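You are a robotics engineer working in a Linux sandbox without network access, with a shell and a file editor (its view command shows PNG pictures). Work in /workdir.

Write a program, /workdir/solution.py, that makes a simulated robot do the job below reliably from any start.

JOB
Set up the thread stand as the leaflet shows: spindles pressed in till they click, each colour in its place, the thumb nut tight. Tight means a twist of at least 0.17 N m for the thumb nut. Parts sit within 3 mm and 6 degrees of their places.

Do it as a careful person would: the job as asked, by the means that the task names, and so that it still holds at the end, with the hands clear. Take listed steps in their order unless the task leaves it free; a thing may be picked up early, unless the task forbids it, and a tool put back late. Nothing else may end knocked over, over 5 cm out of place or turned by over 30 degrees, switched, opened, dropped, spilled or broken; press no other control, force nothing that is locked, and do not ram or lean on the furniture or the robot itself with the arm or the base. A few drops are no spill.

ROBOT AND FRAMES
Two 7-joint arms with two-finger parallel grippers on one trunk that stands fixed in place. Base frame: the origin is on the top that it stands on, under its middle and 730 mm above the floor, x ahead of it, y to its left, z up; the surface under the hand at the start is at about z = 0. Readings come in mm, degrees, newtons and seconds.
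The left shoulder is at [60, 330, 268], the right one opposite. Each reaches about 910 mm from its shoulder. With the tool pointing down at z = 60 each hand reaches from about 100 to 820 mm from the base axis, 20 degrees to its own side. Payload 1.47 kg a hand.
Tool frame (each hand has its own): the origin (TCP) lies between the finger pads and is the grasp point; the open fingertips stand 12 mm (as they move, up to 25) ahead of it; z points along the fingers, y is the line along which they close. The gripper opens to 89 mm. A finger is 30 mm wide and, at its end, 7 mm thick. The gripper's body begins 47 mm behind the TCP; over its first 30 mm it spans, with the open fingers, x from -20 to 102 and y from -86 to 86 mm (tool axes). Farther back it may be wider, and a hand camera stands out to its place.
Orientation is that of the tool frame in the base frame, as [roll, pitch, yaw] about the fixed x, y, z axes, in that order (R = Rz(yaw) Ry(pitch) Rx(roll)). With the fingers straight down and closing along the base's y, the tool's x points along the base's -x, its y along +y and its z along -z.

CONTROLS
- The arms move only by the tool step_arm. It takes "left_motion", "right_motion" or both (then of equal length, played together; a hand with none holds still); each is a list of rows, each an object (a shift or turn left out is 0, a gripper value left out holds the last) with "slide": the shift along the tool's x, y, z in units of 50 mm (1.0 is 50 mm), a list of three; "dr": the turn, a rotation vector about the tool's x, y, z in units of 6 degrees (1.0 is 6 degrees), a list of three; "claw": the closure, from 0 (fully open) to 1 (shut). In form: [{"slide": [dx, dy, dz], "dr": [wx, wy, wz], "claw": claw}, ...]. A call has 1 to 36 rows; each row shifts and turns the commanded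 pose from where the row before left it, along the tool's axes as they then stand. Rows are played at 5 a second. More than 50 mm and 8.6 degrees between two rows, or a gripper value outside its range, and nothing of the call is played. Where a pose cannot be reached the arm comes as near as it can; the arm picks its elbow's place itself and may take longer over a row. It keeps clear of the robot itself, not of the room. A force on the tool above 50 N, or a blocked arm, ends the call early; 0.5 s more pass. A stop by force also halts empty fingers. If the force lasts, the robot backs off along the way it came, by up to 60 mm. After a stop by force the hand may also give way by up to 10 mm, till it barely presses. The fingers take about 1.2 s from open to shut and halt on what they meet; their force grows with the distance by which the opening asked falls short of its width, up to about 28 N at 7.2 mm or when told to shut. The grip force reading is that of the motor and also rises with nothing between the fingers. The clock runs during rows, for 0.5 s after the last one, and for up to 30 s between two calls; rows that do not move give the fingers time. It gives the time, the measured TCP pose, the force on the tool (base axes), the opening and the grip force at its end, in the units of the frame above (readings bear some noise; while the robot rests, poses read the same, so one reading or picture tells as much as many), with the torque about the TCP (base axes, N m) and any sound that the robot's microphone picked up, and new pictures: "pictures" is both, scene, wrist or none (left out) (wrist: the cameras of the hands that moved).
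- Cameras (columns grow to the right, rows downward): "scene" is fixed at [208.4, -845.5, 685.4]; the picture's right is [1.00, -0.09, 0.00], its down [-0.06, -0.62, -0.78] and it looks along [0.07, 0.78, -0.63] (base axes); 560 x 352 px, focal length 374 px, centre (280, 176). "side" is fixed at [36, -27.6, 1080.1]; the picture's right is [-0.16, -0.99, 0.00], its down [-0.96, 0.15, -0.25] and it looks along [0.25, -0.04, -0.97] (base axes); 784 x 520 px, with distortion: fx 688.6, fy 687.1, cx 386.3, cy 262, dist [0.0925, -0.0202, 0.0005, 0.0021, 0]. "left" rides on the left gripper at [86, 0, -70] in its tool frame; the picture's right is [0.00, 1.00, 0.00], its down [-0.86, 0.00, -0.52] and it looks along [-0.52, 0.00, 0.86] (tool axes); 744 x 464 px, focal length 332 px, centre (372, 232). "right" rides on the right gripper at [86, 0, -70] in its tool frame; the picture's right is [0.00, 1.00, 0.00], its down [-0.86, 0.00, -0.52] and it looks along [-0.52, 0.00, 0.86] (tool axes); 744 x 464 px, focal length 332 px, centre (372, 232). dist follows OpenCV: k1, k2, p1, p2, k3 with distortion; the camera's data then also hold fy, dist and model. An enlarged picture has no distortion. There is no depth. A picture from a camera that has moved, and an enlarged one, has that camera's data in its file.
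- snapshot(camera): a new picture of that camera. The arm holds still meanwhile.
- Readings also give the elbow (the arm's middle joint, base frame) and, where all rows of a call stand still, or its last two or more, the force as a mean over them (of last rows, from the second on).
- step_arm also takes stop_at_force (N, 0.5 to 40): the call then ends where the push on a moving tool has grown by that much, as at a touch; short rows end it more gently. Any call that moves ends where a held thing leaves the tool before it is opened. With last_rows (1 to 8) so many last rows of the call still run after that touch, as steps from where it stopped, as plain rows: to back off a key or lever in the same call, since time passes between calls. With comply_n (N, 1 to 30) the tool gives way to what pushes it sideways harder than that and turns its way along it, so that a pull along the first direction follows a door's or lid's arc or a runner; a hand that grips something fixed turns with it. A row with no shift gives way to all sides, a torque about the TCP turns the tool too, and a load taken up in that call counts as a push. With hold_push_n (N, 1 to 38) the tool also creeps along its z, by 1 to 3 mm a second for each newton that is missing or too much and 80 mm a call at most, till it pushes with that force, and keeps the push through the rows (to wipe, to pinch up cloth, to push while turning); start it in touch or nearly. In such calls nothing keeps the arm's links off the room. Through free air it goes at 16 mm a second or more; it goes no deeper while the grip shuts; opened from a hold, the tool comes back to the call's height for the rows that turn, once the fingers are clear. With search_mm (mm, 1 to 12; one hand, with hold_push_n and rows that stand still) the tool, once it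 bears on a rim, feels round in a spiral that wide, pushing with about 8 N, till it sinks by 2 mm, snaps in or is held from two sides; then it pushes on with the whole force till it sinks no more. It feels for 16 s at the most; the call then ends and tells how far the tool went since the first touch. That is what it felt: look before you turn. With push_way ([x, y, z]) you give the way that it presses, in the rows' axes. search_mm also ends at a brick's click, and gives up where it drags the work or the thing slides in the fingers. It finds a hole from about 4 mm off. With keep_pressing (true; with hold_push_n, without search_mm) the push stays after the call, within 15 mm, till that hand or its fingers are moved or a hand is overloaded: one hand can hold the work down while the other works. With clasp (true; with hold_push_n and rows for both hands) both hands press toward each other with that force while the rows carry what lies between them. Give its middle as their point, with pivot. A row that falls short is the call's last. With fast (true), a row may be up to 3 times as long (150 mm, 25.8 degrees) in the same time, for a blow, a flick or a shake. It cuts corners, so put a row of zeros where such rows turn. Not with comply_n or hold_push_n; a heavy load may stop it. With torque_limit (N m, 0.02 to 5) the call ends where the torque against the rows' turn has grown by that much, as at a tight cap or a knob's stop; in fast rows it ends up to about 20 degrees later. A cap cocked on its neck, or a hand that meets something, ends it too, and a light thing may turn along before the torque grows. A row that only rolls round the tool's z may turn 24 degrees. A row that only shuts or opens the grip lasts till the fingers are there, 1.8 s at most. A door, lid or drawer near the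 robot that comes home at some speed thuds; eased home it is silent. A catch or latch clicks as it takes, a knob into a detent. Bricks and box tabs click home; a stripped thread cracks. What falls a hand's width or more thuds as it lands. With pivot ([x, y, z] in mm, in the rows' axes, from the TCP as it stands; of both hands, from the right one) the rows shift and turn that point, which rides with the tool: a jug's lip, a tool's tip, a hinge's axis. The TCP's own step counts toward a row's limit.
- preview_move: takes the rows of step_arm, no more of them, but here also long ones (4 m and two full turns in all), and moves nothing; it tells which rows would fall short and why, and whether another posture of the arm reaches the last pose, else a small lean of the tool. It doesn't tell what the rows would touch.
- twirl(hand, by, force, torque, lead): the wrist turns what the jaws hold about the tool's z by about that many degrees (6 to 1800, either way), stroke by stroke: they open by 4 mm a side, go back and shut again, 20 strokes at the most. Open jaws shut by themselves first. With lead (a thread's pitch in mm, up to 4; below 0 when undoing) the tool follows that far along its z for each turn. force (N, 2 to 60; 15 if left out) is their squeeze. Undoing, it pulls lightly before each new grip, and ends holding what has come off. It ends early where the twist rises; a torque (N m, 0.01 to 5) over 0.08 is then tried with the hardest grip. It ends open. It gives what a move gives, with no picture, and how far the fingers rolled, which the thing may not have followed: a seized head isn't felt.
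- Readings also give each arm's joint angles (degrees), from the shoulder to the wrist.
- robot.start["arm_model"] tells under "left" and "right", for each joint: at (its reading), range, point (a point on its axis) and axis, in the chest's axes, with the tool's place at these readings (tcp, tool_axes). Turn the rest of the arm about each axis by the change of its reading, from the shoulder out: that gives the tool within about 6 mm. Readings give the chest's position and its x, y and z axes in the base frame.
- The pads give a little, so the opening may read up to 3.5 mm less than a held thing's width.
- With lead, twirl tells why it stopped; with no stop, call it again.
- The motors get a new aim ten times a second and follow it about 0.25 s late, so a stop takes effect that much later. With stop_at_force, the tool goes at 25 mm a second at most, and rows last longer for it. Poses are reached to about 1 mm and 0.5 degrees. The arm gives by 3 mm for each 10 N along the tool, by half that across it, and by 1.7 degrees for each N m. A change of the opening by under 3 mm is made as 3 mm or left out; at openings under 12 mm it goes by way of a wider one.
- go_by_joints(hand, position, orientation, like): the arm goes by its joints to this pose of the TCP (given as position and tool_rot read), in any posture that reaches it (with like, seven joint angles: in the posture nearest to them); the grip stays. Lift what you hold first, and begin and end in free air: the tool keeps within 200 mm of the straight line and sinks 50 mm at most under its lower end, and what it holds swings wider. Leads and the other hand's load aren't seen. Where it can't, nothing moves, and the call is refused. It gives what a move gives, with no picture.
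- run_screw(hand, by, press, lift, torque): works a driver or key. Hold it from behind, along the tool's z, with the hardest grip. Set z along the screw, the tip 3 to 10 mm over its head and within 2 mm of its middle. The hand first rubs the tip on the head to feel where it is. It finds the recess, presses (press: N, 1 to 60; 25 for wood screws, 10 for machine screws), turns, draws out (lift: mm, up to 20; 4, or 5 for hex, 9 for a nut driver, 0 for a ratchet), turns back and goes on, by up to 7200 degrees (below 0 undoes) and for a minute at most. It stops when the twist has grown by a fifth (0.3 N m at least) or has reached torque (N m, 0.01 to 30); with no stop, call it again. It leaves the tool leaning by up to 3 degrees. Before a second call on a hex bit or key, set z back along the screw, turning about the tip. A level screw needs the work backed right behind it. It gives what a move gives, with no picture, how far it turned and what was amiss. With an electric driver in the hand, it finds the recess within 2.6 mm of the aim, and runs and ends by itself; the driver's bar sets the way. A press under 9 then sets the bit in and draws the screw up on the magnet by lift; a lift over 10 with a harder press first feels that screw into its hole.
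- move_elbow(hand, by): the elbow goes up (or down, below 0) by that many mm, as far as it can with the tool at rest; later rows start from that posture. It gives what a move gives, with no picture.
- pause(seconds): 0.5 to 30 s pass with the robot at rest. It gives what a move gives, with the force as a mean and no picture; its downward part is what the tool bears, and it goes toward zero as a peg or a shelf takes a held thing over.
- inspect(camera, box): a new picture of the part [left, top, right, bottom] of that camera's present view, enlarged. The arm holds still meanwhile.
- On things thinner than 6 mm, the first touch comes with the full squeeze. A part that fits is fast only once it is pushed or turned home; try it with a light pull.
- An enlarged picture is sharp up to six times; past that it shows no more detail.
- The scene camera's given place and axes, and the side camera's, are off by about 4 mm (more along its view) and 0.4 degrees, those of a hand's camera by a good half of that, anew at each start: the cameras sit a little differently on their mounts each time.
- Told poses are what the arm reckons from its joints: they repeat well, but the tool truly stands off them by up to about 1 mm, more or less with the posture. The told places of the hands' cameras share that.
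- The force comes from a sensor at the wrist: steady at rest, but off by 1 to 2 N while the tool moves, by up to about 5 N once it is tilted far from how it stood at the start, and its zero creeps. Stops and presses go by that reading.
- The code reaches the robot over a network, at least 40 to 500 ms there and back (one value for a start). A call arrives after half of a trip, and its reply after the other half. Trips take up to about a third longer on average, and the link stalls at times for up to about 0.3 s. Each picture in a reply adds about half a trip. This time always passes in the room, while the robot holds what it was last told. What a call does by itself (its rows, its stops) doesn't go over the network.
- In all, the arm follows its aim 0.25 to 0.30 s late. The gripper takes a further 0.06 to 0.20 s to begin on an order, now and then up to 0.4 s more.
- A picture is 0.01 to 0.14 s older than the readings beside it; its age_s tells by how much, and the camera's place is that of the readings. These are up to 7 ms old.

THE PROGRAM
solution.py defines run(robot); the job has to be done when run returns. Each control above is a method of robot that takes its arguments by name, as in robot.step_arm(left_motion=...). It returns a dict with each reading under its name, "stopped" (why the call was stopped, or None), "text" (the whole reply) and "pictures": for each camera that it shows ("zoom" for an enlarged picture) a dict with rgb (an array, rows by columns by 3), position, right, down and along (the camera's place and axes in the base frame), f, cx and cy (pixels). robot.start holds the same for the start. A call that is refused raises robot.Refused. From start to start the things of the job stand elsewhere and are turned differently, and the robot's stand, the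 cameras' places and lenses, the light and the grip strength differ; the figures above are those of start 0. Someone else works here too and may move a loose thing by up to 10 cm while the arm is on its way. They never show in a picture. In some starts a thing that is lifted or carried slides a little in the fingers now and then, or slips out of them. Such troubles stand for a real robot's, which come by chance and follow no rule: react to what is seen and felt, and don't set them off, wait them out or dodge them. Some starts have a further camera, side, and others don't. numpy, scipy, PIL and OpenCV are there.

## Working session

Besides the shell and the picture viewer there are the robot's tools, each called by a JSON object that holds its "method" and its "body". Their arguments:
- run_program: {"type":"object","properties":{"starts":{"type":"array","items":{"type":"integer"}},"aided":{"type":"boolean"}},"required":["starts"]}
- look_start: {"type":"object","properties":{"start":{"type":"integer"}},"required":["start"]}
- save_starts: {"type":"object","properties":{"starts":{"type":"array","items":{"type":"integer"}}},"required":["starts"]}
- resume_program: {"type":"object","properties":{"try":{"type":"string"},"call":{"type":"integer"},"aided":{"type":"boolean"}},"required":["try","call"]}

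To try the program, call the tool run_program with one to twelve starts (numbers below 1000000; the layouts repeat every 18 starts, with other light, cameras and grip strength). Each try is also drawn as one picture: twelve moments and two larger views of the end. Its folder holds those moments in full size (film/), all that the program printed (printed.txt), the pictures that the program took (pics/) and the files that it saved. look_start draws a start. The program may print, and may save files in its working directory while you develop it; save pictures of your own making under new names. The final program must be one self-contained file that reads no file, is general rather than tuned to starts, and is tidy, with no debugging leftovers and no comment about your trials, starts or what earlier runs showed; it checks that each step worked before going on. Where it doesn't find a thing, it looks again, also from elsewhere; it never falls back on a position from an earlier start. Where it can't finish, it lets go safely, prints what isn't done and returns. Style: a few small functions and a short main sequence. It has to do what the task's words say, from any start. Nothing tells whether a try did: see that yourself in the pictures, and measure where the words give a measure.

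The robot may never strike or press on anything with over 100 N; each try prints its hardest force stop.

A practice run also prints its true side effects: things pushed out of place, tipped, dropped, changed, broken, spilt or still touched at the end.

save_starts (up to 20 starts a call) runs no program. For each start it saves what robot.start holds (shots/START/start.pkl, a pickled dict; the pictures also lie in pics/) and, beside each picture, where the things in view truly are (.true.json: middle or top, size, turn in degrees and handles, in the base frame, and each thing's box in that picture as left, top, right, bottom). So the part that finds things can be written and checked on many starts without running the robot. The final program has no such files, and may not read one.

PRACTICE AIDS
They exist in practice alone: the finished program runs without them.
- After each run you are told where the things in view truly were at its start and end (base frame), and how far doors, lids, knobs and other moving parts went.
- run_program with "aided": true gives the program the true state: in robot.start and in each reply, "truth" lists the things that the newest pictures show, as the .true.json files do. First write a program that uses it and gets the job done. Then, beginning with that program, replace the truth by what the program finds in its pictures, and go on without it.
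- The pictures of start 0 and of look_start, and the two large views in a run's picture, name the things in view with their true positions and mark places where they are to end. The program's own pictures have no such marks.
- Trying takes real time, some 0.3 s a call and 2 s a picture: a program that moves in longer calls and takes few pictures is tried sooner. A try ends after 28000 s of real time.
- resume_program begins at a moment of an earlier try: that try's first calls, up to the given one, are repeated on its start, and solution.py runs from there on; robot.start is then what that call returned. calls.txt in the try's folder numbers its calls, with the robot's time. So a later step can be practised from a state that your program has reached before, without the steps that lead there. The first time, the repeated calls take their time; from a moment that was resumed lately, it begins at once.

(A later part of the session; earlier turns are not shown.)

```bash
cd /workdir && cat src/10_geometry.py src/40_robot.py; ls tools dev; cat tools/offline.py tools/resume.py dev/forcedrop.py
```

```text
"""Sets up the thread stand as its leaflet shows: bobbins, spindles, cone holders, cones, mast, guide bar, thumb nut.

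Things are found by laying their models' outlines on the hand cameras' pictures. Each part is looked at before it is
gripped, measured in the fingers over its place, put there by touch, and looked at again once it has been let go.
After a setback, whatever has gone astray is sought and the step is planned anew.

Lengths are in mm, angles in degrees, forces in N. A pose is a 4x4 matrix in the robot's base frame.
"""
import re
from contextlib import suppress
from dataclasses import dataclass, replace
from functools import cached_property, lru_cache
from itertools import product

import cv2
import numpy as np
from scipy.spatial.transform import Rotation

X, Y, Z = np.eye(3)
FAR = 30.0  # gaps wider than this are not worked out


# ------------------------------------------------------------------ geometry

def shift(x=0.0, y=0.0, z=0.0):
    pose = np.eye(4)
    pose[:3, 3] = x, y, z
    return pose


def turn(rotation_vector):
    pose = np.eye(4)
    pose[:3, :3] = cv2.Rodrigues(np.radians(np.asarray(rotation_vector, float)))[0]
    return pose


def turn_of(pose):
    return Rotation.from_matrix(pose[:3, :3]).as_rotvec(degrees=True)


def nudged(pose, move=(0, 0, 0), rotation_vector=(0, 0, 0)):
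    """The pose moved, and turned about its own origin, both in the base's axes."""
    result = turn(rotation_vector) @ pose
    result[:3, 3] = pose[:3, 3] + move
    return result


def apply(pose, points):
    return np.asarray(points, float) @ pose[:3, :3].T + pose[:3, 3]


def inverse(pose):
    return np.linalg.inv(pose)


def norm(vectors):
    return np.linalg.norm(vectors, axis=-1)


def unit(vectors):
    return vectors / np.maximum(norm(vectors), 1e-9)[..., None]


def angle_between(a, b):
    return np.degrees(np.arctan2(norm(np.cross(a, b)), a @ b))


def swing(a, b):
    """The rotation vector of the shortest turn from direction a to direction b."""
    return unit(np.cross(a, b) + 1e-8 * X) * angle_between(a, b)


def tilt_of(pose):
    return angle_between(pose[:3, 2], Z)


def some(rows, count):
    """At most that many of the rows, evenly picked."""
    return rows[np.linspace(0, len(rows) - 1, min(count, len(rows))).astype(int)]


def grid(half_width, step):
    """Level points around the origin."""
    line = np.arange(-(half_width // step), half_width // step + 1) * step
    return np.array([(x, y, 0) for x in line for y in line])


def circle(count):
    angles = np.arange(count) * 2 * np.pi / count
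    return np.stack([np.cos(angles), np.sin(angles)], 1)


class Solid:
    """A convex body between two level outlines of equally many corners."""

    def __init__(self, low, high, z0, z1, pose=np.eye(4)):
        count = len(low)
        self.low = apply(pose, np.c_[low, np.full(count, z0)])
        self.high = apply(pose, np.c_[high, np.full(count, z1)])
        self.corners = np.vstack([self.low, self.high])
        self.least, self.most = self.corners.min(0), self.corners.max(0)
        sides = unit(np.cross(np.roll(self.low, -1, 0) - self.low, self.high - self.low))
        self.normals = np.vstack([sides, -pose[:3, 2], pose[:3, 2]])
        self.offsets = (self.normals * np.vstack([self.low, self.low[0], self.high[0]])).sum(1)

    def edges(self, spacing):
        """Points along the edges, with each one's direction and the normals of its two faces."""
        count, rows = len(self.low), []
        for i in range(count):
            j = (i + 1) % count
            for a, b, face in ((self.low[i], self.low[j], count), (self.high[i], self.high[j], count + 1),
                               (self.low[j], self.high[j], j)):
                steps = max(1, round(norm(b - a) / spacing)) if norm(b - a) > 0.05 else 0
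                rows += [(a + (b - a) * (k + 0.5) / steps, unit(b - a), self.normals[i], self.normals[face])
                         for k in range(steps)]
        return np.array(rows)

    def girths(self, heights):
        halves = self.low[:, 1].max(), self.high[:, 1].max()
        return 2 * np.interp(heights, (self.least[2], self.most[2]), halves, 0, 0)

    def distance(self, points):
        """Signed distance of the points; it is understated next to an edge."""
        return (points @ self.normals.T - self.offsets).max(-1)

    def hides(self, eye, points, slack=0.15):
        """Which of the points have this body between them and the eye."""
        start = points @ self.normals.T - self.offsets + slack
        end = eye @ self.normals.T - self.offsets + slack
        crossing = start / np.where(start == end, 1e-9, start - end)
        enter = np.where(start > 0, np.where(end > 0, 2, crossing), 0).max(1)
        leave = np.where((end > 0) & (start <= 0), crossing, 1).min(1)
        return enter < leave


def drum(z0, z1, r0, r1=None, at=(0, 0), count=48, pose=np.eye(4)):
    """An upright cylinder or cut cone."""
    outline = circle(count) / np.cos(np.pi / count)
    return Solid(outline * r0 + at, outline * (r1 or r0) + at, z0, z1, pose)


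def rim(z, radius, at=(0, 0), count=32, facing=1, square=False):
    """The edge of a round or square hole in a level face, in the form of Solid.edges."""
    out = circle(count)
    points = out / np.abs(out).max(1, keepdims=True) if square else out
    out = np.trunc(points * 1.001) if square else out
    rows = np.zeros((count, 4, 3))
    rows[:, 0] = np.c_[points * radius + at, np.full(count, z)]
    rows[:, 1, :2], rows[:, 2] = out[:, ::-1] * [-1, 1], Z * facing
    return rows[norm(out) < 1.1]


def block(xs, ys, zs, radius=0, pose=np.eye(4)):
    """A box whose upright edges are rounded to the radius."""
    (x0, x1), (y0, y1) = sorted(xs), sorted(ys)
    centres = [(x1 - radius, y1 - radius), (x0 + radius, y1 - radius),
               (x0 + radius, y0 + radius), (x1 - radius, y0 + radius)]
    arcs = [np.roll(circle(24), -6 * k, 0)[:7 if radius else 1] * radius + centre for k, centre in enumerate(centres)]
    return Solid(np.vstack(arcs), np.vstack(arcs), *zs, pose)


class Shape:
    """A rigid thing made of solids, of which the first has the thing's colour and the last few (bare) do not.

    Its marks are rims of holes: they are seen, but hide nothing. true_to is how closely it follows the real thing.
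    """

    def __init__(self, *solids, marks=(), spacing=1.5, true_to=0.45, bare=0):
        self.solids, self.marks, self.spacing, self.true_to = solids, marks, spacing, true_to
        self.bare = solids[len(solids) - bare:]
        self.corners = np.vstack([solid.corners for solid in solids])
        self.middle = (self.corners.min(0) + self.corners.max(0)) / 2
        self.radius = norm(self.corners - self.middle).max()

    @cached_property
    def edges(self):
        return np.vstack([solid.edges(self.spacing) for solid in self.solids] + list(self.marks))

    def contour(self, eye):
        """The points and directions of the creases and outlines that are seen from the eye."""
        points, directions, first, second = self.edges.transpose(1, 0, 2)
        front = [((eye - points) * normals).sum(1) > 0 for normals in (first, second)]
        sharp = (first * second).sum(1) < 0.85
        seen = np.flatnonzero(np.where(sharp, front[0] | front[1], front[0] ^ front[1]))
        probes = points + 2 * first * (norm(second) == 0)[:, None]
        for solid in self.solids:
            seen = seen[~solid.hides(eye, probes[seen])]
        return points[seen], directions[seen]

    def hides(self, eye, points):
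        hidden = np.zeros(len(points), bool)
        near = norm(np.cross(self.middle - eye, unit(points - eye))) < self.radius
        for solid in self.solids if near.any() else ():
            hidden[near] |= solid.hides(eye, points[near], -0.2)
        return hidden

    def skin(self, eye):
        """Points at which the eye sees the thing's colour."""
        points = self.core
        for solid in self.bare:
            points = points[~solid.hides(eye, points)]
        return points

    @cached_property
    def core(self):
        """Points a little way inside the first solid."""
        first = self.solids[0]
        return some(self.feelers[first.distance(self.feelers) < 0.7], 120) * 0.8 + first.corners.mean(0) * 0.2

    def girths(self, heights):
        """The width along y at these heights."""
        return np.max([solid.girths(heights) for solid in self.solids], 0)

    @cached_property
    def feelers(self):
        """Edge points about 4 mm apart."""
        points = self.edges[:, 0]
        return points[np.unique(np.floor(points / 4), axis=0, return_index=True)[1]]

    def gap_to(self, points, radii=0.0):
        """How near the points (or balls around them) come to the shape, up to FAR."""
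        gap = FAR
        for solid in self.solids:
            near = np.maximum(solid.least - points, points - solid.most).max(1) - radii < gap
            if near.any():
                gap = min(gap, (solid.distance(points[near]) - np.broadcast_to(radii, near.shape)[near]).min())
        return gap


def gap_between(shape, pose, other, other_pose):
    """How near two shapes come, up to FAR; below 0 where they overlap."""
    relative = inverse(pose) @ other_pose
    corners = apply(relative, other.corners)
    if np.maximum(shape.corners.min(0) - corners.max(0), corners.min(0) - shape.corners.max(0)).max() > FAR:
        return FAR
    return min(shape.gap_to(apply(relative, other.feelers)), other.gap_to(apply(inverse(relative), shape.feelers)))


# ------------------------------------------------------------------ the robot's body

DOWN = turn(180 * X)
TRUNK = Shape(block((-110, 84), (-28, 28), (85, 125)), drum(0, 85, 52, count=16),
              drum(0, 700, 26, count=12, pose=shift(z=115) @ turn(-14 * Y)), spacing=6)
# An arm's column, with the space that the robot keeps free around it.
COLUMN = Shape(drum(0, 16, 65), drum(16, 25, 48), drum(25, 36, 71, 82), drum(36, 320, 82), spacing=6)
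TABLE = Shape(block((-2000, 2000), (-2000, 2000), (-500, 0)), spacing=4000)


def tool_turn(yaw, pitch=0.0):
    """Fingers down and the camera toward yaw; a positive pitch lifts the camera over the fingers."""
    return turn(yaw * Z) @ DOWN @ turn(pitch * Y)


def tip_reach(opening):
    """How far the fingertips stand ahead of the TCP."""
    return np.interp(opening, (0, 12, 25, 40, 60, 75, 89), (24.4, 25.1, 25.1, 24, 20.9, 17.2, 12.3))


@lru_cache(None)
def finger_shape(opening):
    """Both fingers with their linkages."""
    tip, half = tip_reach(opening), opening / 2
    links = ((15, (half, half + 7), (tip - 45, tip)), (8, (half, half + 14), (tip - 45, tip - 9)),
             (15, (half + 2, half + 21), (tip - 56, tip - 36)), (15, (8 + half / 2, half + 20), (-60, tip - 52)),
             (8, (half + 5, half + 40), (-60, tip - 50)), (8, (20, 54 + 0.8 * half), (-100, tip - 59)))
    return Shape(*[block((-x, x), side * np.array(ys), zs) for side in (-1, 1) for x, ys, zs in links], spacing=3)


@lru_cache(None)
def hand_shape(*openings):
    """The gripper with its camera, and with its fingers at each of the openings."""
    square = np.array([(1, 1), (-1, 1), (-1, -1), (1, -1)])
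    body = Solid(square * (37, 46), square * (21, 51), -150, -47)
    return Shape(*[solid for opening in openings for solid in finger_shape(opening).solids], body,
                 drum(-290, -150, 42, count=16), block((-10, 10), (35, 56), (-176, -154)),
                 block((-56, -20), (-18, 18), (-122, -85)), block((74, 110), (-14, 14), (-105, -68)),
                 block((20, 80), (-7, 7), (-132, -92)), spacing=5)


class Chain:
    """An arm's kinematics."""

    def __init__(self, model, chest):
        self.rest, self.limits = np.array(model['at']), np.array(model['range'])
        self.points, self.axes = apply(chest, model['point']), np.array(model['axis']) @ chest[:3, :3].T
        self.tool = shift(*model['tcp'])
        self.tool[:3, :3] = np.array(model['tool_axes']).T
        self.tool = chest @ self.tool
        self.shoulder = self.points[0]

    def forward(self, joints):
        """A point on each joint's axis, the axes, and the tool's pose."""
        frame, points, axes = np.eye(4), [], []
        for point, axis, angle in zip(self.points, self.axes, joints - self.rest):
            points.append(frame[:3, :3] @ point + frame[:3, 3])
            axes.append(frame[:3, :3] @ axis)
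            joint = turn(axis * angle)
            joint[:3, 3] = point - joint[:3, :3] @ point
            frame = frame @ joint
        return np.array(points), np.array(axes), frame @ self.tool

    def solve(self, pose, swivel):
        """Joint angles for a pose, with the third joint at swivel; None where there are none."""
        way = pose[:3, 3] - 247 * pose[:3, 2] - self.shoulder
        heading = np.degrees(np.arctan2(way[1], way[0])) * np.sign(self.axes[0, 2])
        joints = np.array([heading - swivel, -15, swivel, 115, 0, 80, 0])
        _, axes, tool = self.forward(joints)
        joints[6] = turn_of(pose @ inverse(tool)) @ axes[6]
        moving = [0, 1, 3, 4, 5, 6]
        for _ in range(25):
            points, axes, tool = self.forward(joints)
            error = np.r_[(pose - tool)[:3, 3] / 300, cv2.Rodrigues(pose[:3, :3] @ tool[:3, :3].T)[0].ravel()]
            if norm(error) < 1e-3:
                joints[6] = (joints[6] + 180) % 360 - 180
                return joints if self.is_usable(joints) else None
            slopes = np.c_[np.cross(axes, tool[:3, 3] - points) / 300, axes][moving]
            step = np.linalg.solve(slopes @ slopes.T + 1e-3 * np.eye(6), slopes @ error)
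            joints[moving] += np.degrees(step / max(1, norm(step) / 0.6))
        return None

    def is_usable(self, joints):
        """Whether the joints are off their stops, the wrist is bent and the forearm is clear of the shoulder."""
        slack = np.minimum(joints - self.limits[:, 0], self.limits[:, 1] - joints)
        return slack.min() > 4 and slack[3] > 4 + 0.12 * abs(joints[2]) and slack[6] > 12 and joints[5] > 12

    def may_reach(self, pose):
        way = pose[:3, 3] - 247 * pose[:3, 2] - self.shoulder
        return norm(way[:2]) > 60 and 160 < norm(way) < 750

    def balls(self, joints):
        """Centres and radii of balls that cover the links from the shoulder to the wrist."""
        points, axes, _ = self.forward(joints)
        shoulder, elbow, wrist = points[[1, 3, 5]]
        centres = [shoulder + 72 * axes[1], shoulder - 72 * axes[1], elbow + 72 * axes[3], elbow - 72 * axes[3],
                   wrist + 45 * axes[5], wrist - 45 * axes[5],
                   *np.linspace(shoulder, elbow, 5), *np.linspace(elbow, wrist, 7)[1:]]
        return np.array(centres), np.array([50] * 6 + [60] * 10 + [48])
dev:
_resume.py
debug.py
e1.py
e2.py
e3.py
e4.py
e5.py
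e6.py
exp_prev.py
forcedrop.py
lib0.py
mounts.pkl
nutdone.py
poke.py
probe.py
restore.py
s4.py
skipdone.py
solution_v5.py
src_v0
src_v1
src_v2
src_v3
src_v4
src_v5
stop1.py
t1.py
t2.py
t3.py
t4.py
t5.py
t6.py

tools:
cal.py
data.py
drops.py
ed.py
inhand.py
lg.sh
lint.py
meas.py
offline.py
pics.py
plan.py
pr.sh
rep.sh
resume.py
summ.py
tile.py
exec(open('/workdir/tools/pics.py').read());exec(open('/workdir/dev/restore.py').read())
class FakeRobot:
    class Refused(Exception): pass
    def __init__(s,run,start): s.run,s.start=run,start
    def snapshot(s,camera): return {'text':'','pictures':{camera:shot_of(f'/workdir/runs/{s.run}/pics/000_{camera}.png')}}
def offline(run,t):
    D=pickle.load(open(f'/workdir/runs/{run}/states.pkl','rb'))
    st=min(D['states'],key=lambda s:abs(s['time']-t))
    job=Job(FakeRobot(run,D['start']));_restore(job,st);job.link.readings=st['readings'];return job
import sys,pickle,base64,os
run,t=sys.argv[1],float(sys.argv[2])
D=pickle.load(open(f'/workdir/runs/{run}/states.pkl','rb'))
st=min(D['states'],key=lambda s:abs(s['time']-t))
calls=[l.split() for l in open(f'/workdir/runs/{run}/calls.txt')]
c=min((c for c in calls if c[3] not in('inspect','snapshot')),key=lambda c:abs(float(c[1])-st['time']))
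open('/workdir/dev/_resume.py','w').write(open('/workdir/dev/restore.py').read()+f'''
import base64 as _b64
_RS,_R0=_pk.loads(_b64.b64decode({base64.b64encode(pickle.dumps((st,D["start"]["arm_model"])))!r}))
Job.survey=lambda s:_restore(s,_RS)
@_wrap(None,'run')
def _(f,robot):
    robot.start.setdefault('arm_model',_R0);f(robot)
''')
os.system('/workdir/build.sh dev/debug.py dev/_resume.py '+' '.join(sys.argv[3:]))
print('resume',run,'call',c,st['tag'],st['time'])

_DROPPED=set();_RNG=np.random.default_rng()
@_wrap(Hand,'swing_to')
def _(f,s,pose,joints):
    p=s.load
    if p and p.name not in _DROPPED and norm((pose-p.place)[:2,3])<80:
        _DROPPED.add(p.name)
        j=s.joints+(joints-s.joints)*_RNG.uniform(.15,.95)
        f(s,s.chain.forward(j)[2],j)
        _log('DROP',p.name,p.middle)
        s.play([{'claw':1-(s.opening+20)/OPEN},{},{},{'claw':1.0}]+[{}]*6)
        s.lose_load()
    f(s,pose,joints)
@_wrap(Finder,'view')
def _(f,s,*a,**k):
    if _T0 and _T[0]-_T0[0]>700: raise GiveUp('too long')
    return f(s,*a,**k)
_T0=[]
@_wrap(Job,'persist')
def _(f,s,step,part):
    if step!=s.fit:
        _T0.clear()
        return f(s,step,part) if step!=s.square_up else None
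    if part.host is not s.stand and not part.host.done: return
    _T0[:]=[_T[0]]
    try: f(s,step,part);_log('RESULT ok',part.name,round(_T[0]-_T0[0]))
    except GiveUp as e:
        key={'cone':part.colour+' thread cone','bobbin':part.name}.get(part.name.split()[-1],part.name.split()[-1])
        s.link.call('snapshot',camera='scene')
        _log('RESULT FAIL',part.name,round(_T[0]-_T0[0]),e,[(t['centre'],t['tilt']) for t in _TR if t['name'].endswith(key)])
        _T0.clear();s.withdraw()
        for t in s.room.things: t.hint=None
        part.pose=shift(-900,0,0)
```

```bash
cd /workdir && ls runs | tail -25; for r in runs/031_*; do echo $r $(ls $r/pics 2>/dev/null | wc -l); grep -h "RESULT FAIL" $r/log.txt | cut -c1-260; done; cat dev/debug.py; cat tools/lg.sh tools/pr.sh
```

```text
027_start101
027_start102
027_start103
027_start104
027_start105
027_start106
027_start107
027_start108
027_start109
027_start110
027_start111
027_start112
028_start108
029_start108
030_start108
031_start0
031_start19
031_start38
031_start57
031_start76
031_start95
031_start96
031_start97
031_start98
031_start99
runs/031_start0 0
1072.7 RESULT FAIL left spindle 705 too long [([310.0, 255.0, 58.0], 0), ([310.0, 190.0, 58.0], 0), ([250.0, -105.0, 82.0], 0)]
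2752.1 RESULT FAIL middle cone holder 703 too long [([285.0, -549.0, 22.0], 99), ([338.0, -484.0, 61.0], 2), ([247.0, 234.0, 25.0], 0)]
3459.7 RESULT FAIL right cone holder 704 too long [([327.0, -419.0, 171.0], 11), ([291.0, -490.0, 62.0], 2), ([319.0, -518.0, 44.0], 125)]
4176.1 RESULT FAIL red cone 700 too long [([194.0, -584.0, 47.0], 0)]
4887.2 RESULT FAIL yellow cone 707 too long [([186.0, -645.0, 47.0], 0)]
6021.2 RESULT FAIL mast 720 the mast is not right after 20 tries [([319.0, -432.0, 148.0], 5)]
runs/031_start19 0
1059.0 RESULT FAIL left spindle 710 too long [([351.0, 280.0, 58.0], 0), ([357.0, 216.0, 58.0], 0), ([317.0, 76.0, 50.0], 0)]
1902.5 RESULT FAIL right spindle 701 too long [([397.0, 153.0, 58.0], 0), ([288.0, -37.0, 70.0], 180), ([317.0, 76.0, 50.0], 0)]
3661.1 RESULT FAIL mast 701 too long [([356.0, 61.0, 99.0], 0)]
runs/031_start38 0
 707.2 RESULT FAIL middle spindle 155 the middle spindle is not right after 20 tries [([306.0, 247.0, 58.0], 0), ([244.0, -88.0, 71.0], 0), ([318.0, -99.0, 70.0], 0)]
2985.3 RESULT FAIL mast 701 too long [([319.0, 367.0, 339.0], 63)]
runs/031_start57 0
2544.6 RESULT FAIL mast 705 too long [([391.0, 115.0, 107.0], 0)]
runs/031_start76 0
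1116.2 RESULT FAIL left spindle 705 too long [([253.0, 356.0, 58.0], 0), ([256.0, 291.0, 58.0], 0), ([235.0, 123.0, 70.0], 0)]
1820.7 RESULT FAIL middle spindle 701 too long [([253.0, 356.0, 58.0], 0), ([258.0, 151.0, 50.0], 0), ([235.0, 123.0, 70.0], 0)]
2639.1 RESULT FAIL red cone 248 the red cone is not right after 20 tries [([411.0, 67.0, 20.0], 98)]
runs/031_start95 0
1110.3 RESULT FAIL left spindle 703 too long [([300.0, 266.0, 58.0], 0), ([297.0, 201.0, 58.0], 0), ([252.0, 7.0, 70.0], 0)]
1817.4 RESULT FAIL middle spindle 704 too long [([300.0, 266.0, 58.0], 0), ([308.0, 83.0, 50.0], 0), ([252.0, 7.0, 70.0], 0)]
2680.9 RESULT FAIL right cone holder 284 the right cone holder is not right after 20 tries [([307.0, -39.0, 49.0], 0), ([231.0, -30.0, 49.0], 0), ([325.0, 52.0, 14.0], 99)]
3966.0 RESULT FAIL mast 702 too long [([312.0, 48.0, 119.0], 0)]
runs/031_start96 0
1090.8 RESULT FAIL left spindle 700 too long [([358.0, 256.0, 58.0], 0), ([358.0, 191.0, 58.0], 0), ([406.0, 42.0, 50.0], 0)]
2013.8 RESULT FAIL middle cone holder 256 the middle cone holder is not right after 20 tries [([261.0, 31.0, 14.0], 99), ([412.0, 190.0, 25.0], 0), ([431.0, -13.0, 49.0], 0)]
2355.8 RESULT FAIL right cone holder 327 the right cone holder is not right after 20 tries [([261.0, 31.0, 14.0], 99), ([393.0, 72.0, 19.0], 81), ([431.0, -13.0, 49.0], 0)]
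2796.8 RESULT FAIL red cone 425 the red cone is not right after 20 tries [([401.0, -81.0, 39.0], 96)]
3790.0 RESULT FAIL thumb nut 316 the thumb nut is not right after 20 tries [([395.0, -32.0, 31.0], 180)]
runs/031_start97 0
1080.1 RESULT FAIL middle spindle 363 the middle spindle is not right after 20 tries [([249.0, 261.0, 58.0], 0), ([241.0, -83.0, 71.0], 0), ([293.0, -137.0, 70.0], 0)]
2631.0 RESULT FAIL blue cone 303 the blue cone is not right after 20 tries [([255.0, -240.0, 20.0], 98)]
3273.0 RESULT FAIL thumb nut 280 the thumb nut is not right after 20 tries [([417.0, -123.0, 11.0], 70)]
runs/031_start98 0
 542.2 RESULT FAIL left spindle 175 the left spindle is not right after 20 tries [([310.0, 355.0, 58.0], 0), ([310.0, 290.0, 58.0], 0), ([354.0, 98.0, 4.0], 90)]
 776.2 RESULT FAIL middle spindle 227 the middle spindle is not right after 20 tries [([310.0, 355.0, 58.0], 0), ([336.0, 215.0, 58.0], 0), ([354.0, 98.0, 4.0], 90)]
 961.1 RESULT FAIL right spindle 179 the right spindle is not right after 20 tries [([366.0, 277.0, 58.0], 0), ([336.0, 215.0, 58.0], 0), ([354.0, 98.0, 4.0], 90)]
1342.0 RESULT FAIL left cone holder 374 the left cone holder is not right after 20 tries [([321.0, 313.0, 22.0], 99), ([266.0, 220.0, 25.0], 0), ([375.0, 194.0, 25.0], 0)]
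2850.2 RESULT FAIL mast 701 too long [([317.0, 107.0, 119.0], 0)]
runs/031_start99 0
2287.6 RESULT FAIL red cone 406 the red cone is not right after 20 tries [([183.0, 147.0, 95.0], 0)]
3537.8 RESULT FAIL mast 709 too long [([360.0, 176.0, 107.0], 0)]


# ================= DEBUG (dev builds only)
import time as _t,pickle as _pk,traceback as _tb,builtins as _b
np.set_printoptions(precision=1,suppress=True,linewidth=190)
_f=open('log.txt','w');_N=[0];_T=[0];_NAME={}
def _log(*a): _f.write('%6.1f '%_T[0]+' '.join(('%.2f'%x if isinstance(x,(float,np.floating)) else str(x)) for x in a)+'\n');_f.flush()
def print(*a):
    _log('PRINT',*a)
def _pp(p): return '%s t%.1f y%.0f'%(p[:3,3],tilt_of(p),np.degrees(np.arctan2(p[1,0],p[0,0])))
def _wrap(owner,name):
    def deco(w):
        f=getattr(owner,name) if owner else globals()[name]
        g=lambda *a,**k:w(f,*a,**k)
        setattr(owner,name,g) if owner else globals().__setitem__(name,g)
    return deco
_TR=[]
def _err(thing):
    key={'cone':'thread cone','stand':'stand base','rack':'board','tray':'board'}.get(thing.name.split()[-1],thing.name.split()[-1])
    c=[t for t in _TR if t['name'].endswith(key)]
    if not c or thing.pose is None or thing.kind is LEAFLETS: return ''
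    t=min(c,key=lambda t:norm(thing.middle-t['centre']));e=thing.middle-t['centre']
    return '%s %s tilt %s'%('ERR' if norm(e)>3.5 else 'err',e,t.get('tilt'))
_SKIP=('time:','left_','right_','chest','stops so far')
@_wrap(Link,'call')
def _(f,s,c,**k):
    r=f(s,c,**k)
    if r.get('truth') and r.get('pictures'): _TR[:]=r['truth']['things'] if isinstance(r['truth'],dict) else r['truth']
    if 'time' in r:
        _T[0]=r['time'];h=k.get('hand') or ('left' if 'left_motion' in k else 'right')
        extra=[l for l in r['text'].split('\n') if l and not l.startswith(_SKIP) and 'joints allow' not in l and 'head pan' not in l]
        if c!='pause' or len(extra)>1:
            rows=k.get(h+'_motion',[])
            _log('  ',c,h,len(rows),{a:b for a,b in k.items() if a not in('hand','position','orientation','like') and 'motion' not in a} or '',np.array(r[h+'_position']),'F',np.array(r[h+'_force']),'T',r[h+'_wrist_torque'],'o',r[h+'_opening'],np.round(k['like']) if 'like' in k else '',' | '.join(extra).replace('the force on the tool changed by as much as was asked','FORCE').split('; the commanded')[0])
    return r
def _overlay(pic,shape,pose,fn):
    im=pic.rgb[:,:,::-1].copy()
    pts,_=shape.contour(apply(inverse(pose),pic.eye));pts=apply(pose,pts);pts=pts[pic.shows(pts)]
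    for u,v in pic.project(pts): cv2.circle(im,(int(round(u*16)),int(round(v*16))),16,(255,0,255),-1,cv2.LINE_8,4)
    cv2.imwrite(fn,im,[cv2.IMWRITE_JPEG_QUALITY,85])
for _k,_v in list(globals().items()):
    if isinstance(_v,Shape): _NAME[id(_v)]=_k
import sys as _sys
@_wrap(None,'fit_edges')
def _(f,pics,shape,guess,*a,**k):
    t=_t.process_time();pose,ag=f(pics,shape,guess,*a,**k)
    fr=_sys._getframe(2);who=[]
    while fr and len(who)<1:
        if fr.f_code.co_name not in('fit_thing','best','<genexpr>','<listcomp>'): who.append(fr.f_code.co_name)
        fr=fr.f_back
    if who[0] in('fit_mount',) or who[0]=='check_others' and ag>.4: return pose,ag
    _N[0]+=1;n=_NAME.get(id(shape),'x')
    for i,p in enumerate(pics): _overlay(p,shape,pose,'f%03d_%s_%d.jpg'%(_N[0],n,i))
    _log('  fit',_N[0],who[0],n,'ag',ag,_pp(pose),'moved',apply(pose,shape.middle)-apply(guess,shape.middle),'turned',turn_of(pose@inverse(guess)),'%.1fs'%(_t.process_time()-t))
    return pose,ag
for _n in('confirm','verify'):
    @_wrap(Finder,_n)
    def _(f,s,hand,thing,*a,_n=_n,**k):
        r=f(s,hand,thing,*a,**k);_log(' '+_n,thing.name,r,_pp(thing.pose) if r else '',_err(thing),*(['offset',_pp(thing.offset)] if r and thing.host and norm(thing.offset[:2,3])<20 else []));return r
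@_wrap(Finder,'scan')
def _(f,s,hand,c,w,things):
    T=[t for t in things if t.lost];f(s,hand,c,w,things)
    for t in T:_log(' scan',t.name,'LOST' if t.lost else _pp(t.pose),_err(t))
@_wrap(None,'lower')
def _(f,hand,*a,**k):
    r=f(hand,*a,**k);_log(' lower',hand.load.name,a,r,hand.load.offset[:3,3]);return r
@_wrap(None,'search')
def _(f,pic,thing,c,hw,*a,**k):
    t=_t.process_time();r=f(pic,thing,c,hw,*a,**k)
    if hw>60:_log('  search',thing.name,c,'%.1fs'%(_t.process_time()-t),*([r[0][1],_pp(r[0][0])] if r else []))
    return r
@_wrap(None,'fit_mount')
def _(f,*a,**k):
    r=f(*a,**k);_log(' mount',len(a[0]),r[0][:3,3],turn_of(r[0]).round(2).tolist(),_pp(r[1]));return r
@_wrap(Planner,'move')
def _(f,pl,part,grips,goals,height,but):
    t=_t.process_time();p=f(pl,part,grips,goals,height,but)
    if grips:_log('PLAN',part.name,'rest' if height==REST_ENTRY else 'place','ideal' if but else '',_pp(part.pose),'%.1fs'%(_t.process_time()-t),*([p.hand.name,'pitch %.0f'%np.degrees(np.arctan2(p.grip.tool[2,0],-p.grip.tool[2,2])),inverse(p.grip.tool)[:3,3],'w',p.grip.width,'costs',p.grip.cost,p.cost,np.round(p.joints)] if p else ['NONE']))
    return p
_JOB=[];_ST=[]
def _state(tag):
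    s=_JOB[0];T=s.room.things
    _ST.append(dict(tag=tag,time=_T[0],readings={k:v for k,v in s.link.readings.items() if k not in('pictures','truth')},limits=s.room.limits,
        things=[{k:(T.index(v) if isinstance(v,Thing) else v) for k,v in vars(t).items() if k not in('kind','host')} for t in T],
        hands=[dict(mount=h.mount,grey=h.grey,load_pose=h.load_pose,load_home=h.load_home,load_width=h.load_width,park=h.park,park_joints=h.park_joints,aim=h.aim,load=T.index(h.load) if h.load else None) for h in s.hands]))
    _pk.dump(dict(start={k:v for k,v in s.link.robot.start.items() if k not in('pictures','truth')},states=_ST),open('states.pkl','wb'))
@_wrap(Job,'__init__')
def _(f,s,r):
    f(s,r);_JOB.append(s)
for _o,_n in ((Job,'take'),(Job,'leave'),(Finder,'seek')):
    @_wrap(_o,_n)
    def _(f,*a,_n=_n,**k):
        _state(_n);return f(*a,**k)
@_wrap(None,'run')
def _(f,robot):
    try: f(robot)
    except Exception: _log(_tb.format_exc());_b.print(_tb.format_exc().split('\n')[-2])
    _log('END cpu',_t.process_time())
#!/bin/sh
# lg.sh RUNDIR t0 t1 [width]
awk -v a=$2 -v b=$3 '$1+0>=a && $1+0<=b' /workdir/runs/$1/log.txt | sed -E "s/ +/ /g; s/'push_way': \[[^]]*\]//; s/stops so far[^|]*\|?//; s/step_arm/S/; s/go_by_joints/J/; s/\{'stop_at_force': ([0-9.]+)\}/f\1/; s/ \((left|right) hand\)//" | cut -c1-${4:-200}
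#!/bin/sh
# pr.sh RUN t0 t1 : plan/print/verify lines only, repeats squeezed
/workdir/tools/lg.sh $1 $2 $3 ${4:-150} | grep -E "PLAN|PRINT|verify|DROP|RESULT|confirm .*(True|False)" | grep -v " fit " | awk '{k=$2" "$3" "$4" "$5" "$6" "$NF; if(c[k]++<'${5:-2}')print}' | sed 's/PRINT Trying again: //'
```

```bash
cd /workdir && tools/lg.sh 031_start95 3260 3420 220 | grep -v "^[0-9.]* J\| pause" | head -70
```

```text
3260.5 S left 1 [381. -53.1 107.9] F [ 0.1 -0.3 0.5] T [0.08, 0.03, 0.02] o 44.10 
3263.1 S left 9 [380.6 -53.2 213.1] F [ 0.1 -0.2 0.5] T [0.06, 0.04, 0.01] o 44.10 
3264.4 fit 853 confirm CONE ag 0.85 [380.4 -52.6 32.9] t0.2 y-8 moved [-0. -0.8 0.1] turned [0.2 0.3 0.1] 0.6s
3264.4 fit 854 confirm CONE ag 0.85 [380.4 -52.5 32.7] t0.2 y-8 moved [-0. -0.5 0.8] turned [-0.1 0.1 0.1] 0.6s
3264.4 confirm blue cone True [380.5 -52.7 32.9] t0.0 y-8 err [-0.5 -0.7 0.9] tilt 0 offset [-0. -0.9 0.1] t0.2 y-4
3264.4 RESULT ok blue cone 240
3264.4 PLAN mast place [394.8 245.9 8. ] t0.0 y-2 0.1s left pitch 0 [ 0. -0. 167.1] w 12 costs 0.18 0.06 [ 14. -25. 0. 137. 0. 68. 12.]
3268.0 S left 1 [380.8 -53.3 213. ] F [ 0.1 -0.2 0.5] T [0.05, 0.03, 0.02] o 19.90 
3272.0 fit 855 confirm MAST ag 0.91 [394.9 245.8 8.2] t0.1 y-2 moved [-0.1 0. 0.2] turned [-0. -0.1 0.1] 0.4s
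3272.0 confirm mast True [394.9 245.8 8.2] t0.1 y-2 err [ 0.7 -1.1 0.2] tilt 0
3275.6 S left 1 [395. 246.2 240.1] F [ 0. -0.3 0.4] T [0.07, 0.02, 0.02] o 19.90 
3279.9 S left 17 f5 [394.8 246.3 175.2] F [ 0.1 -0.3 0.6] T [0.07, 0.04, 0.03] o 19.90 
3281.6 S left 1 [394.7 246.3 175.4] F [ 0.2 -0.4 0.8] T [0.03, 0.04, 0.02] o 12.00 
3283.7 S left 6 [394.8 246.4 220.4] F [ 0.1 -0.1 -0.4] T [0.04, 0.03, 0.02] o 12.00 
3286.2 DROP mast [364.9 98. 161.6]
3291.1 S left 10 [364.9 96.4 230.4] F [ 0.2 -0.2 0.9] T [0.06, 0.05, 0.02] o 0.00 
3292.6 S left 1 [365.2 96.1 230.8] F [ 0. -0.2 3.2] T [0.11, 0.03, 0.02] o 19.90 
3296.3 S left 3 f10 [364.9 96.8 299.6] F [ 0.1 -0.2 0.2] T [0.05, 0.03, 0.02] o 19.90 
3296.3 PRINT Trying again: the mast slipped out of the fingers.
3300.1 S left 1 [413.9 58.2 335.1] F [ 0.1 -0.2 0.4] T [0.04, 0.03, 0.02] o 88.80 
3301.5 fit 856 confirm MAST ag 0.09 [367.4 101.6 63.2] t0.7 y-5 moved [3.2 5.7 0.1] turned [-0.6 0.6 0.6] 0.4s
3301.5 fit 857 confirm MAST ag 0.09 [367.4 101.6 63.2] t0.7 y-5 moved [3.2 5.7 0.1] turned [-0.6 0.6 0.6] 0.4s
3301.5 confirm mast False ERR [ -7. -112.1 148.2] tilt 90
3306.7 fit 858 confirm MAST ag 0.19 [369.2 98.7 62.9] t1.5 y-6 moved [ 6.6 0.8 -0.3] turned [ 0.5 1.5 -0.6] 0.5s
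3306.7 fit 859 confirm MAST ag 0.19 [369.2 98.7 62.9] t1.5 y-6 moved [ 6.6 0.8 -0.3] turned [ 0.5 1.5 -0.6] 0.4s
3306.7 confirm mast False ERR [ -7. -112.1 148.2] tilt 90
3314.7 fit 860 confirm MAST ag 0.12 [366.9 98.2 63.3] t0.4 y-6 moved [1.2 1.5 0.1] turned [-0.2 -0.3 -0.6] 0.4s
3314.7 fit 861 confirm MAST ag 0.12 [366.9 98.2 63.3] t0.4 y-6 moved [1.2 1.5 0.1] turned [-0.2 -0.3 -0.6] 0.3s
3314.7 confirm mast False ERR [ -7. -112.1 148.2] tilt 90
3320.0 search mast [365. 96.9 8. ] 30.1s 0.85 [403.1 41.7 74. ] t110.0 y-104
3320.0 fit 862 candidates MAST ag 0.55 [396.4 41.8 78. ] t113.3 y-101 moved [1.7 1. 2.7] turned [13. -7.1 3.3] 0.5s
3320.0 fit 863 candidates MAST ag 0.58 [396.2 42.8 76.1] t113.1 y-101 moved [-0.7 1.7 1.3] turned [11. -6.2 2.6] 0.4s
3320.0 fit 864 candidates MAST ag 0.46 [387.6 46. 71. ] t108.4 y-101 moved [-4.4 1.2 3.6] turned [ 6.8 -0.1 3.4] 0.5s
3320.0 fit 865 candidates MAST ag 0.45 [404.9 61.1 68.6] t109.6 y-89 moved [ 0.2 -0.1 -0.8] turned [-7.8 -0.2 -2.5] 0.5s
3320.0 fit 866 candidates MAST ag 0.70 [257.1 -3.9 71.1] t109.8 y-90 moved [-0.2 -0.4 1.5] turned [ 7.6 -0.2 3.2] 0.3s
3320.0 fit 867 candidates MAST ag 0.73 [252.6 -3.8 71. ] t110.3 y-90 moved [-0.3 -0.2 0.5] turned [ 7.7 -0.8 3.2] 0.2s
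3320.0 fit 868 candidates MAST ag 0.50 [51.7 4. 26.6] t90.4 y89 moved [ 0. -0.6 -0.2] turned [ 7.2 0.4 -0.6] 0.3s
3320.0 fit 869 candidates MAST ag 0.53 [243.5 1.9 26.3] t90.2 y-91 moved [-0. -0.6 -0. ] turned [ 7.1 -0.2 -0.6] 0.4s
3320.0 fit 870 candidates MAST ag 0.52 [402.6 14.1 78.5] t118.3 y-99 moved [ 3.2 0.1 -4.6] turned [ 6. -9.8 1.2] 0.3s
3320.0 fit 871 candidates MAST ag 0.65 [405. 14.4 77.8] t118.1 y-98 moved [ 2.9 0. -4.9] turned [ 7.4 -9.8 2. ] 0.3s
3320.0 fit 872 candidates MAST ag 0.63 [413.2 13.5 76.5] t115.4 y-98 moved [ 1.8 0.2 -2. ] turned [ 8. -7.1 2.3] 0.3s
3320.0 fit 873 candidates MAST ag 0.45 [407.3 38.9 89. ] t113.5 y-96 moved [ 1.6 -2.7 -3.3] turned [-12.5 -3.4 -5.4] 0.3s
3383.0 fit 874 verify MAST ag 0.18 [259.5 -2.1 56.6] t99.8 y-91 moved [ 2.2 -0.3 3.1] turned [-0.5 10.5 1.1] 1.5s
3383.0 fit 875 verify MAST ag 0.09 [263.1 -4.6 76. ] t110.4 y-90 moved [-0.2 0.3 -0.2] turned [-0.2 -0.1 -0.1] 1.1s
3383.0 fit 876 verify MAST ag 0.15 [247.4 -1.2 50.3] t100.0 y-91 moved [ 1. -0.2 1.4] turned [-0.4 10.3 1.1] 1.5s
3383.0 verify mast False ERR [ -7. -112.1 148.2] tilt 90
3405.1 fit 877 verify MAST ag 0.19 [431.7 14.3 74.2] t102.6 y-96 moved [-4.8 -1.8 4. ] turned [-1. 15.9 4.6] 1.8s
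3405.1 fit 878 verify MAST ag 0.20 [428. -3.5 93.1] t111.7 y-97 moved [ 3.5 -1.5 -0.9] turned [10.1 4.1 2.4] 1.2s
3405.1 fit 879 verify MAST ag 0.15 [435.7 7.5 55.5] t102.1 y-97 moved [-5.2 -9.1 -5.1] turned [ 6.5 15. 3.8] 1.5s
3405.1 verify mast False ERR [ -7. -112.1 148.2] tilt 90
```

```bash
cd /workdir && tools/lg.sh 031_start98 2145 2300 220 | grep -v "^[0-9.]* J\| pause" | head -60
```

```text
2145.5 S right 1 [385.3 16.5 108. ] F [ 0.1 0.2 -0.7] T [-0.06, -0.02, 0.03] o 42.50 
2148.0 S right 9 [385.8 16.4 213.2] F [-0.1 0. -1. ] T [-0.02, -0.04, 0.02] o 42.50 
2149.1 fit 529 confirm CONE ag 0.86 [385.3 17.4 32.6] t0.3 y3 moved [-0.3 -0.1 0. ] turned [-0.2 0.1 0.3] 0.4s
2149.1 fit 530 confirm CONE ag 0.86 [385.3 17.4 32.5] t0.2 y3 moved [-0.3 -0. 0.3] turned [-0.3 0.1 0.2] 0.4s
2149.1 confirm blue cone True [385.5 17.4 32.5] t0.0 y3 err [-0.5 -1.6 0.5] tilt 0 offset [-0.2 -0.2 -0.1] t0.2 y-4
2149.1 RESULT ok blue cone 193
2149.1 PLAN mast place [404.5 339.5 8. ] t0.0 y-0 0.0s left pitch 0 [ 0. -0. 167.1] w 12 costs 0.18 0.01 [ -2. -25. 0. 137. 0. 68. -2.]
2152.1 S left 1 [331.9 456.8 380.1] F [0.5 0.7 0.4] T [-0.1, 0.09, -0.02] o 20.10 
2157.8 fit 531 confirm MAST ag 0.91 [404.9 339.6 8.3] t0.2 y-0 moved [0.3 0.4 0.3] turned [-0.1 -0.1 -0.2] 0.3s
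2157.8 confirm mast True [404.9 339.6 8.3] t0.2 y-0 err [-0.2 -0.1 0.3] tilt 0
2161.1 S left 1 [404.9 340.8 239.9] F [0.5 0.9 0.3] T [-0.14, 0.09, -0.02] o 20.10 
2165.2 S left 17 f5 [404.9 340.1 174.7] F [0.4 0.8 0.5] T [-0.11, 0.08, -0.01] o 20.10 
2166.5 S left 1 [404.9 340.1 174.9] F [0.6 0.8 0.9] T [-0.13, 0.08, 0.0] o 12.10 
2168.4 S left 6 [404.8 340.2 220.6] F [ 0.4 0.6 -0.2] T [-0.1, 0.07, -0.01] o 12.10 
2170.4 DROP mast [338.9 102.4 164.3]
2174.1 S left 10 [338.9 102.6 231.8] F [0.3 1.1 0.5] T [-0.15, 0.06, -0.01] o 0.00 
2175.4 S left 1 [338.9 102.6 231.8] F [0.5 1.1 0.6] T [-0.16, 0.08, -0.02] o 20.10 
2178.9 S left 3 f10 [338.4 103.1 301.6] F [0.1 0.8 0.6] T [-0.1, 0.03, -0.02] o 20.10 
2178.9 PRINT Trying again: the mast slipped out of the fingers.
2182.4 S left 1 [389.4 61.9 342.2] F [0.2 0.7 0.2] T [-0.12, 0.05, -0.03] o 88.70 
2183.6 fit 532 confirm MAST ag 0.13 [340.4 105.8 65.2] t0.5 y16 moved [ 2.3 3. -0. ] turned [ 0.1 0.1 -0.2] 0.5s
2183.6 fit 533 confirm MAST ag 0.13 [340.4 105.8 65.2] t0.5 y16 moved [ 2.3 3. -0. ] turned [ 0.1 0.1 -0.2] 0.5s
2183.6 confirm mast False ERR [ -54. -110.2 150.2] tilt 90
2188.5 fit 534 confirm MAST ag 0.25 [338.2 102. 65.2] t0.2 y16 moved [-0.5 -0.9 0. ] turned [ 0.1 -0.3 -0.4] 0.5s
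2188.5 fit 535 confirm MAST ag 0.25 [338.2 102. 65.2] t0.2 y16 moved [-0.5 -0.9 0. ] turned [ 0.1 -0.3 -0.4] 0.4s
2188.5 confirm mast False ERR [ -54. -110.2 150.2] tilt 90
2195.8 fit 536 confirm MAST ag 0.17 [335.7 110.2 65.4] t0.3 y17 moved [-3.8 7.4 0.2] turned [ 0. -0.7 0.8] 0.4s
2195.8 fit 537 confirm MAST ag 0.17 [335.7 110.2 65.4] t0.3 y17 moved [-3.8 7.4 0.2] turned [ 0. -0.7 0.8] 0.4s
2195.8 confirm mast False ERR [ -54. -110.2 150.2] tilt 90
2200.4 search mast [339. 102.8 8. ] 47.1s 0.76 [343.3 132.1 10. ] t90.0 y151
2200.4 fit 538 candidates MAST ag 0.92 [347.9 125.4 17. ] t91.1 y152 moved [ 1.2 -1.1 1.1] turned [-0.7 0.9 0.8] 0.4s
2200.4 fit 539 candidates MAST ag 0.92 [347.9 125.4 17. ] t91.1 y152 moved [ 1.2 -1.1 1.1] turned [-0.7 0.9 0.8] 0.4s
2200.4 fit 540 candidates MAST ag 0.74 [434.9 289.4 13.3] t89.0 y-28 moved [ 0.9 -2. 1. ] turned [-0.7 0.9 0.7] 0.5s
2200.4 fit 541 candidates MAST ag 0.85 [352.4 130.3 18.4] t92.8 y154 moved [-0.7 -2.1 -0.5] turned [-2.2 2. 2.7] 0.4s
2200.4 fit 542 candidates MAST ag 0.77 [341.3 114.6 16.5] t90.8 y152 moved [2.6 0.1 1.1] turned [-0.4 0.9 0.5] 0.4s
2200.4 fit 543 candidates MAST ag 0.85 [353.4 131. 18.9] t93.2 y154 moved [-0.3 -1.1 -0.6] turned [-2.4 2.3 3.1] 0.4s
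2200.4 fit 544 candidates MAST ag 0.74 [333.4 113.1 10.8] t86.6 y147 moved [ 3.6 -0.1 2.7] turned [ 3.3 -1.2 -4. ] 0.4s
2200.4 fit 545 candidates MAST ag 0.77 [432.4 284.9 13.4] t89.0 y-28 moved [ 0.6 -0.7 1.2] turned [-0.7 1. 0.8] 0.5s
2200.4 fit 546 candidates MAST ag 0.37 [390.1 46. 84.8] t113.7 y-180 moved [1.5 1.6 0.9] turned [-3.8 -2.2 3.9] 0.4s
2200.4 fit 547 candidates MAST ag 0.71 [325.8 74.2 22. ] t91.4 y152 moved [-6.8 3. -6.5] turned [-1.2 0.7 1.3] 0.4s
2200.4 fit 548 candidates MAST ag 0.70 [411.1 239.4 16.6] t88.0 y-27 moved [-5.9 2.5 -5.9] turned [-1.7 1.1 1.9] 0.5s
2200.4 fit 549 candidates MAST ag 0.35 [377.5 43.9 76.2] t109.0 y174 moved [ 1.6 -0.2 -0.2] turned [ 0.7 -2.3 0.8] 0.4s
2262.1 fit 550 verify MAST ag 0.79 [345. 126.4 14.2] t90.2 y151 moved [-1.8 0.7 -1.6] turned [ 0.5 -1. -0.9] 1.5s
2262.1 fit 551 verify MAST ag 0.32 [353.8 110.4 27.9] t91.4 y152 moved [ 1.4 -5.5 2.8] turned [-2.1 -3.4 0.3] 1.6s
2262.1 fit 552 verify MAST ag 0.63 [347.9 131.9 14.1] t90.2 y151 moved [ 5.1 -2.6 5.4] turned [ 0.7 -0.6 -1. ] 1.8s
2262.1 verify mast True [345. 126.4 14.5] t90.2 y151 err [-0.1 -0. 0.2] tilt 90
2262.1 PLAN mast place [345. 126.4 14.5] t90.2 y151 0.2s left pitch 75 [-144.5 -0. 63.2] w 12 costs 1.30 0.74 [ 3. 1. 0. 143. 20. 44. 49.]
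2269.4 S left 1 [456.2 190.5 193.8] F [0.8 0.7 0.5] T [-0.09, 0.14, -0.01] o 20.10 
2272.5 fit 553 check_others NUT ag 0.30 [364.8 231.7 7.8] t0.2 y180 moved [-0.4 0.1 -0.2] turned [-0.2 -0.2 -0. ] 0.4s
2272.5 fit 554 confirm MAST ag 0.89 [345.3 126.9 14.3] t89.7 y30 moved [0.3 0.6 0.5] turned [ 0.4 -0.2 0.1] 0.5s
2272.5 confirm mast True [344.9 126.2 13.7] t89.7 y30 err [-0.3 -0.2 0.1] tilt 90
2275.3 S left 1 [423.3 267.9 62.2] F [0.2 0.5 0.8] T [-0.05, 0.01, 0.01] o 20.10 
2277.4 S left 7 f5 [420.2 262.4 38.5] F [0.5 0.5 0.4] T [-0.06, 0.07, 0.0] o 20.10 
2278.7 S left 1 [420.2 262.5 38.4] F [0.6 0.3 0.5] T [0.01, 0.06, -0.02] o 12.10 
2280.7 S left 6 [420.2 263. 83.6] F [ 0.4 0.7 -0.2] T [-0.03, 0.03, 0.01] o 12.10 
2284.6 S left 1 [420.5 263.3 228.3] F [0.4 0.6 0.4] T [-0.07, 0.05, -0.01] o 20.10 
2288.1 S left 3 f10 [420. 263.4 298.8] F [0.4 0.7 0.6] T [-0.07, 0.06, 0.0] o 20.10 
2288.1 PRINT Trying again: the mast slipped out of the fingers.
2292.2 S left 1 [453.6 190.9 192.5] F [0.3 0.3 0.3] T [-0.03, 0.06, 0.0] o 88.70 
2293.4 fit 555 confirm MAST ag 0.70 [344.9 125.8 14.1] t89.7 y95 moved [-4.1 1.7 0.4] turned [0.1 0.3 2.7] 0.5s
```

```bash
cd /workdir && tools/pr.sh 031_start98 2290 2860 200 3 | head -50; echo; tools/lg.sh 031_start95 3405 3970 200 | grep -E "verify mast|PLAN|PRINT|RESULT|confirm mast" | head -30
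```

```text
2293.4 confirm mast True [344.7 125.8 13.7] t89.7 y95 ERR [-11.6 -22.4 0.1] tilt 90
2293.4 PLAN mast place [344.7 125.8 13.7] t89.7 y95 0.2s left pitch 75 [-144.5 -0. 63.2] w 12 costs 1.30 1.74 [ 3. -0. 0. 145. 20. 43. 51.]
2299.7 confirm mast True [347.4 129.2 13.2] t89.3 y74 ERR [ -9.2 -18.9 0.4] tilt 90
2342.4 the mast did not slide home.
2347.3 the mast has shifted in the fingers.
2371.8 the mast has shifted in the fingers.
2381.1 J was refused: it found no way there; nothing moved.
2406.3 confirm mast True [308.9 67.5 20.3] t0.2 y2 err [-0.2 0.3 0.3] tilt 0 offset [-0.1 1.2 0.3] t0.2 y-0
2411.1 stopped: the held thing left the tool; the commanded pose is now the measured one.
2425.9 the mast is not at its depth.
2431.2 confirm mast False ERR [ -8.2 -39.7 0.3] tilt 0
2435.8 confirm mast False ERR [ -8.2 -39.7 0.3] tilt 0
2442.9 confirm mast False ERR [ -8.2 -39.7 0.3] tilt 0
2507.1 verify mast False ERR [ -8.2 -39.7 0.3] tilt 0
2526.2 verify mast False ERR [ -8.2 -39.7 0.3] tilt 0
2597.8 verify mast False ERR [ -8.2 -39.7 0.3] tilt 0
2850.2 RESULT FAIL mast 701 too long [([317.0, 107.0, 119.0], 0)]
2853.6 PRINT The thread stand is set up.

3405.1 verify mast False ERR [ -7. -112.1 148.2] tilt 90
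3431.1 verify mast False ERR [ -7. -112.1 148.2] tilt 90
3510.1 verify mast False ERR [ -7. -112.1 148.2] tilt 90
3536.2 verify mast False ERR [ -7. -112.1 148.2] tilt 90
3557.9 verify mast False ERR [ -7. -112.1 148.2] tilt 90
3631.8 verify mast True [365.7 110.1 14. ] t89.8 y176 err [ 0.2 -0.1 0.3] tilt 90
3631.8 PLAN mast place [365.7 110.1 14. ] t89.8 y176 0.3s left pitch 75 [-86.6 -0. 47.7] w 12 costs 2.10 0.91 [ 14. -11. 0. 158. 27. 33. 78.]
3643.8 confirm mast True [366. 110.7 14. ] t89.5 y90 err [0.4 0.5 0.9] tilt 90
3685.1 confirm mast True [314. 11.8 20.4] t0.2 y-8 err [-0.2 0.5 0.4] tilt 0 offset [-0. 1.4 0.3] t0.1 y0
3693.1 PRINT Trying again: stopped: the held thing left the tool; the commanded pose is now the measured one.
3706.5 PRINT Trying again: the mast is not at its depth.
3712.1 confirm mast False ERR [ 0.8 -36.5 0.4] tilt 0
3717.4 confirm mast False ERR [ 0.8 -36.5 0.4] tilt 0
3725.5 confirm mast False ERR [ 0.8 -36.5 0.4] tilt 0
3795.0 verify mast False ERR [ 0.8 -36.5 0.4] tilt 0
3813.1 verify mast False ERR [ 1.8 -36.5 0.4] tilt 0
3835.9 verify mast False ERR [ 1.8 -36.5 0.4] tilt 0
3900.5 verify mast False ERR [ 1.8 -36.5 0.4] tilt 0
3933.5 verify mast False ERR [ 1.8 -36.5 0.4] tilt 0
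3966.0 verify mast False ERR [ 1.8 -36.5 0.4] tilt 0
3966.0 RESULT FAIL mast 702 too long [([312.0, 48.0, 119.0], 0)]
```

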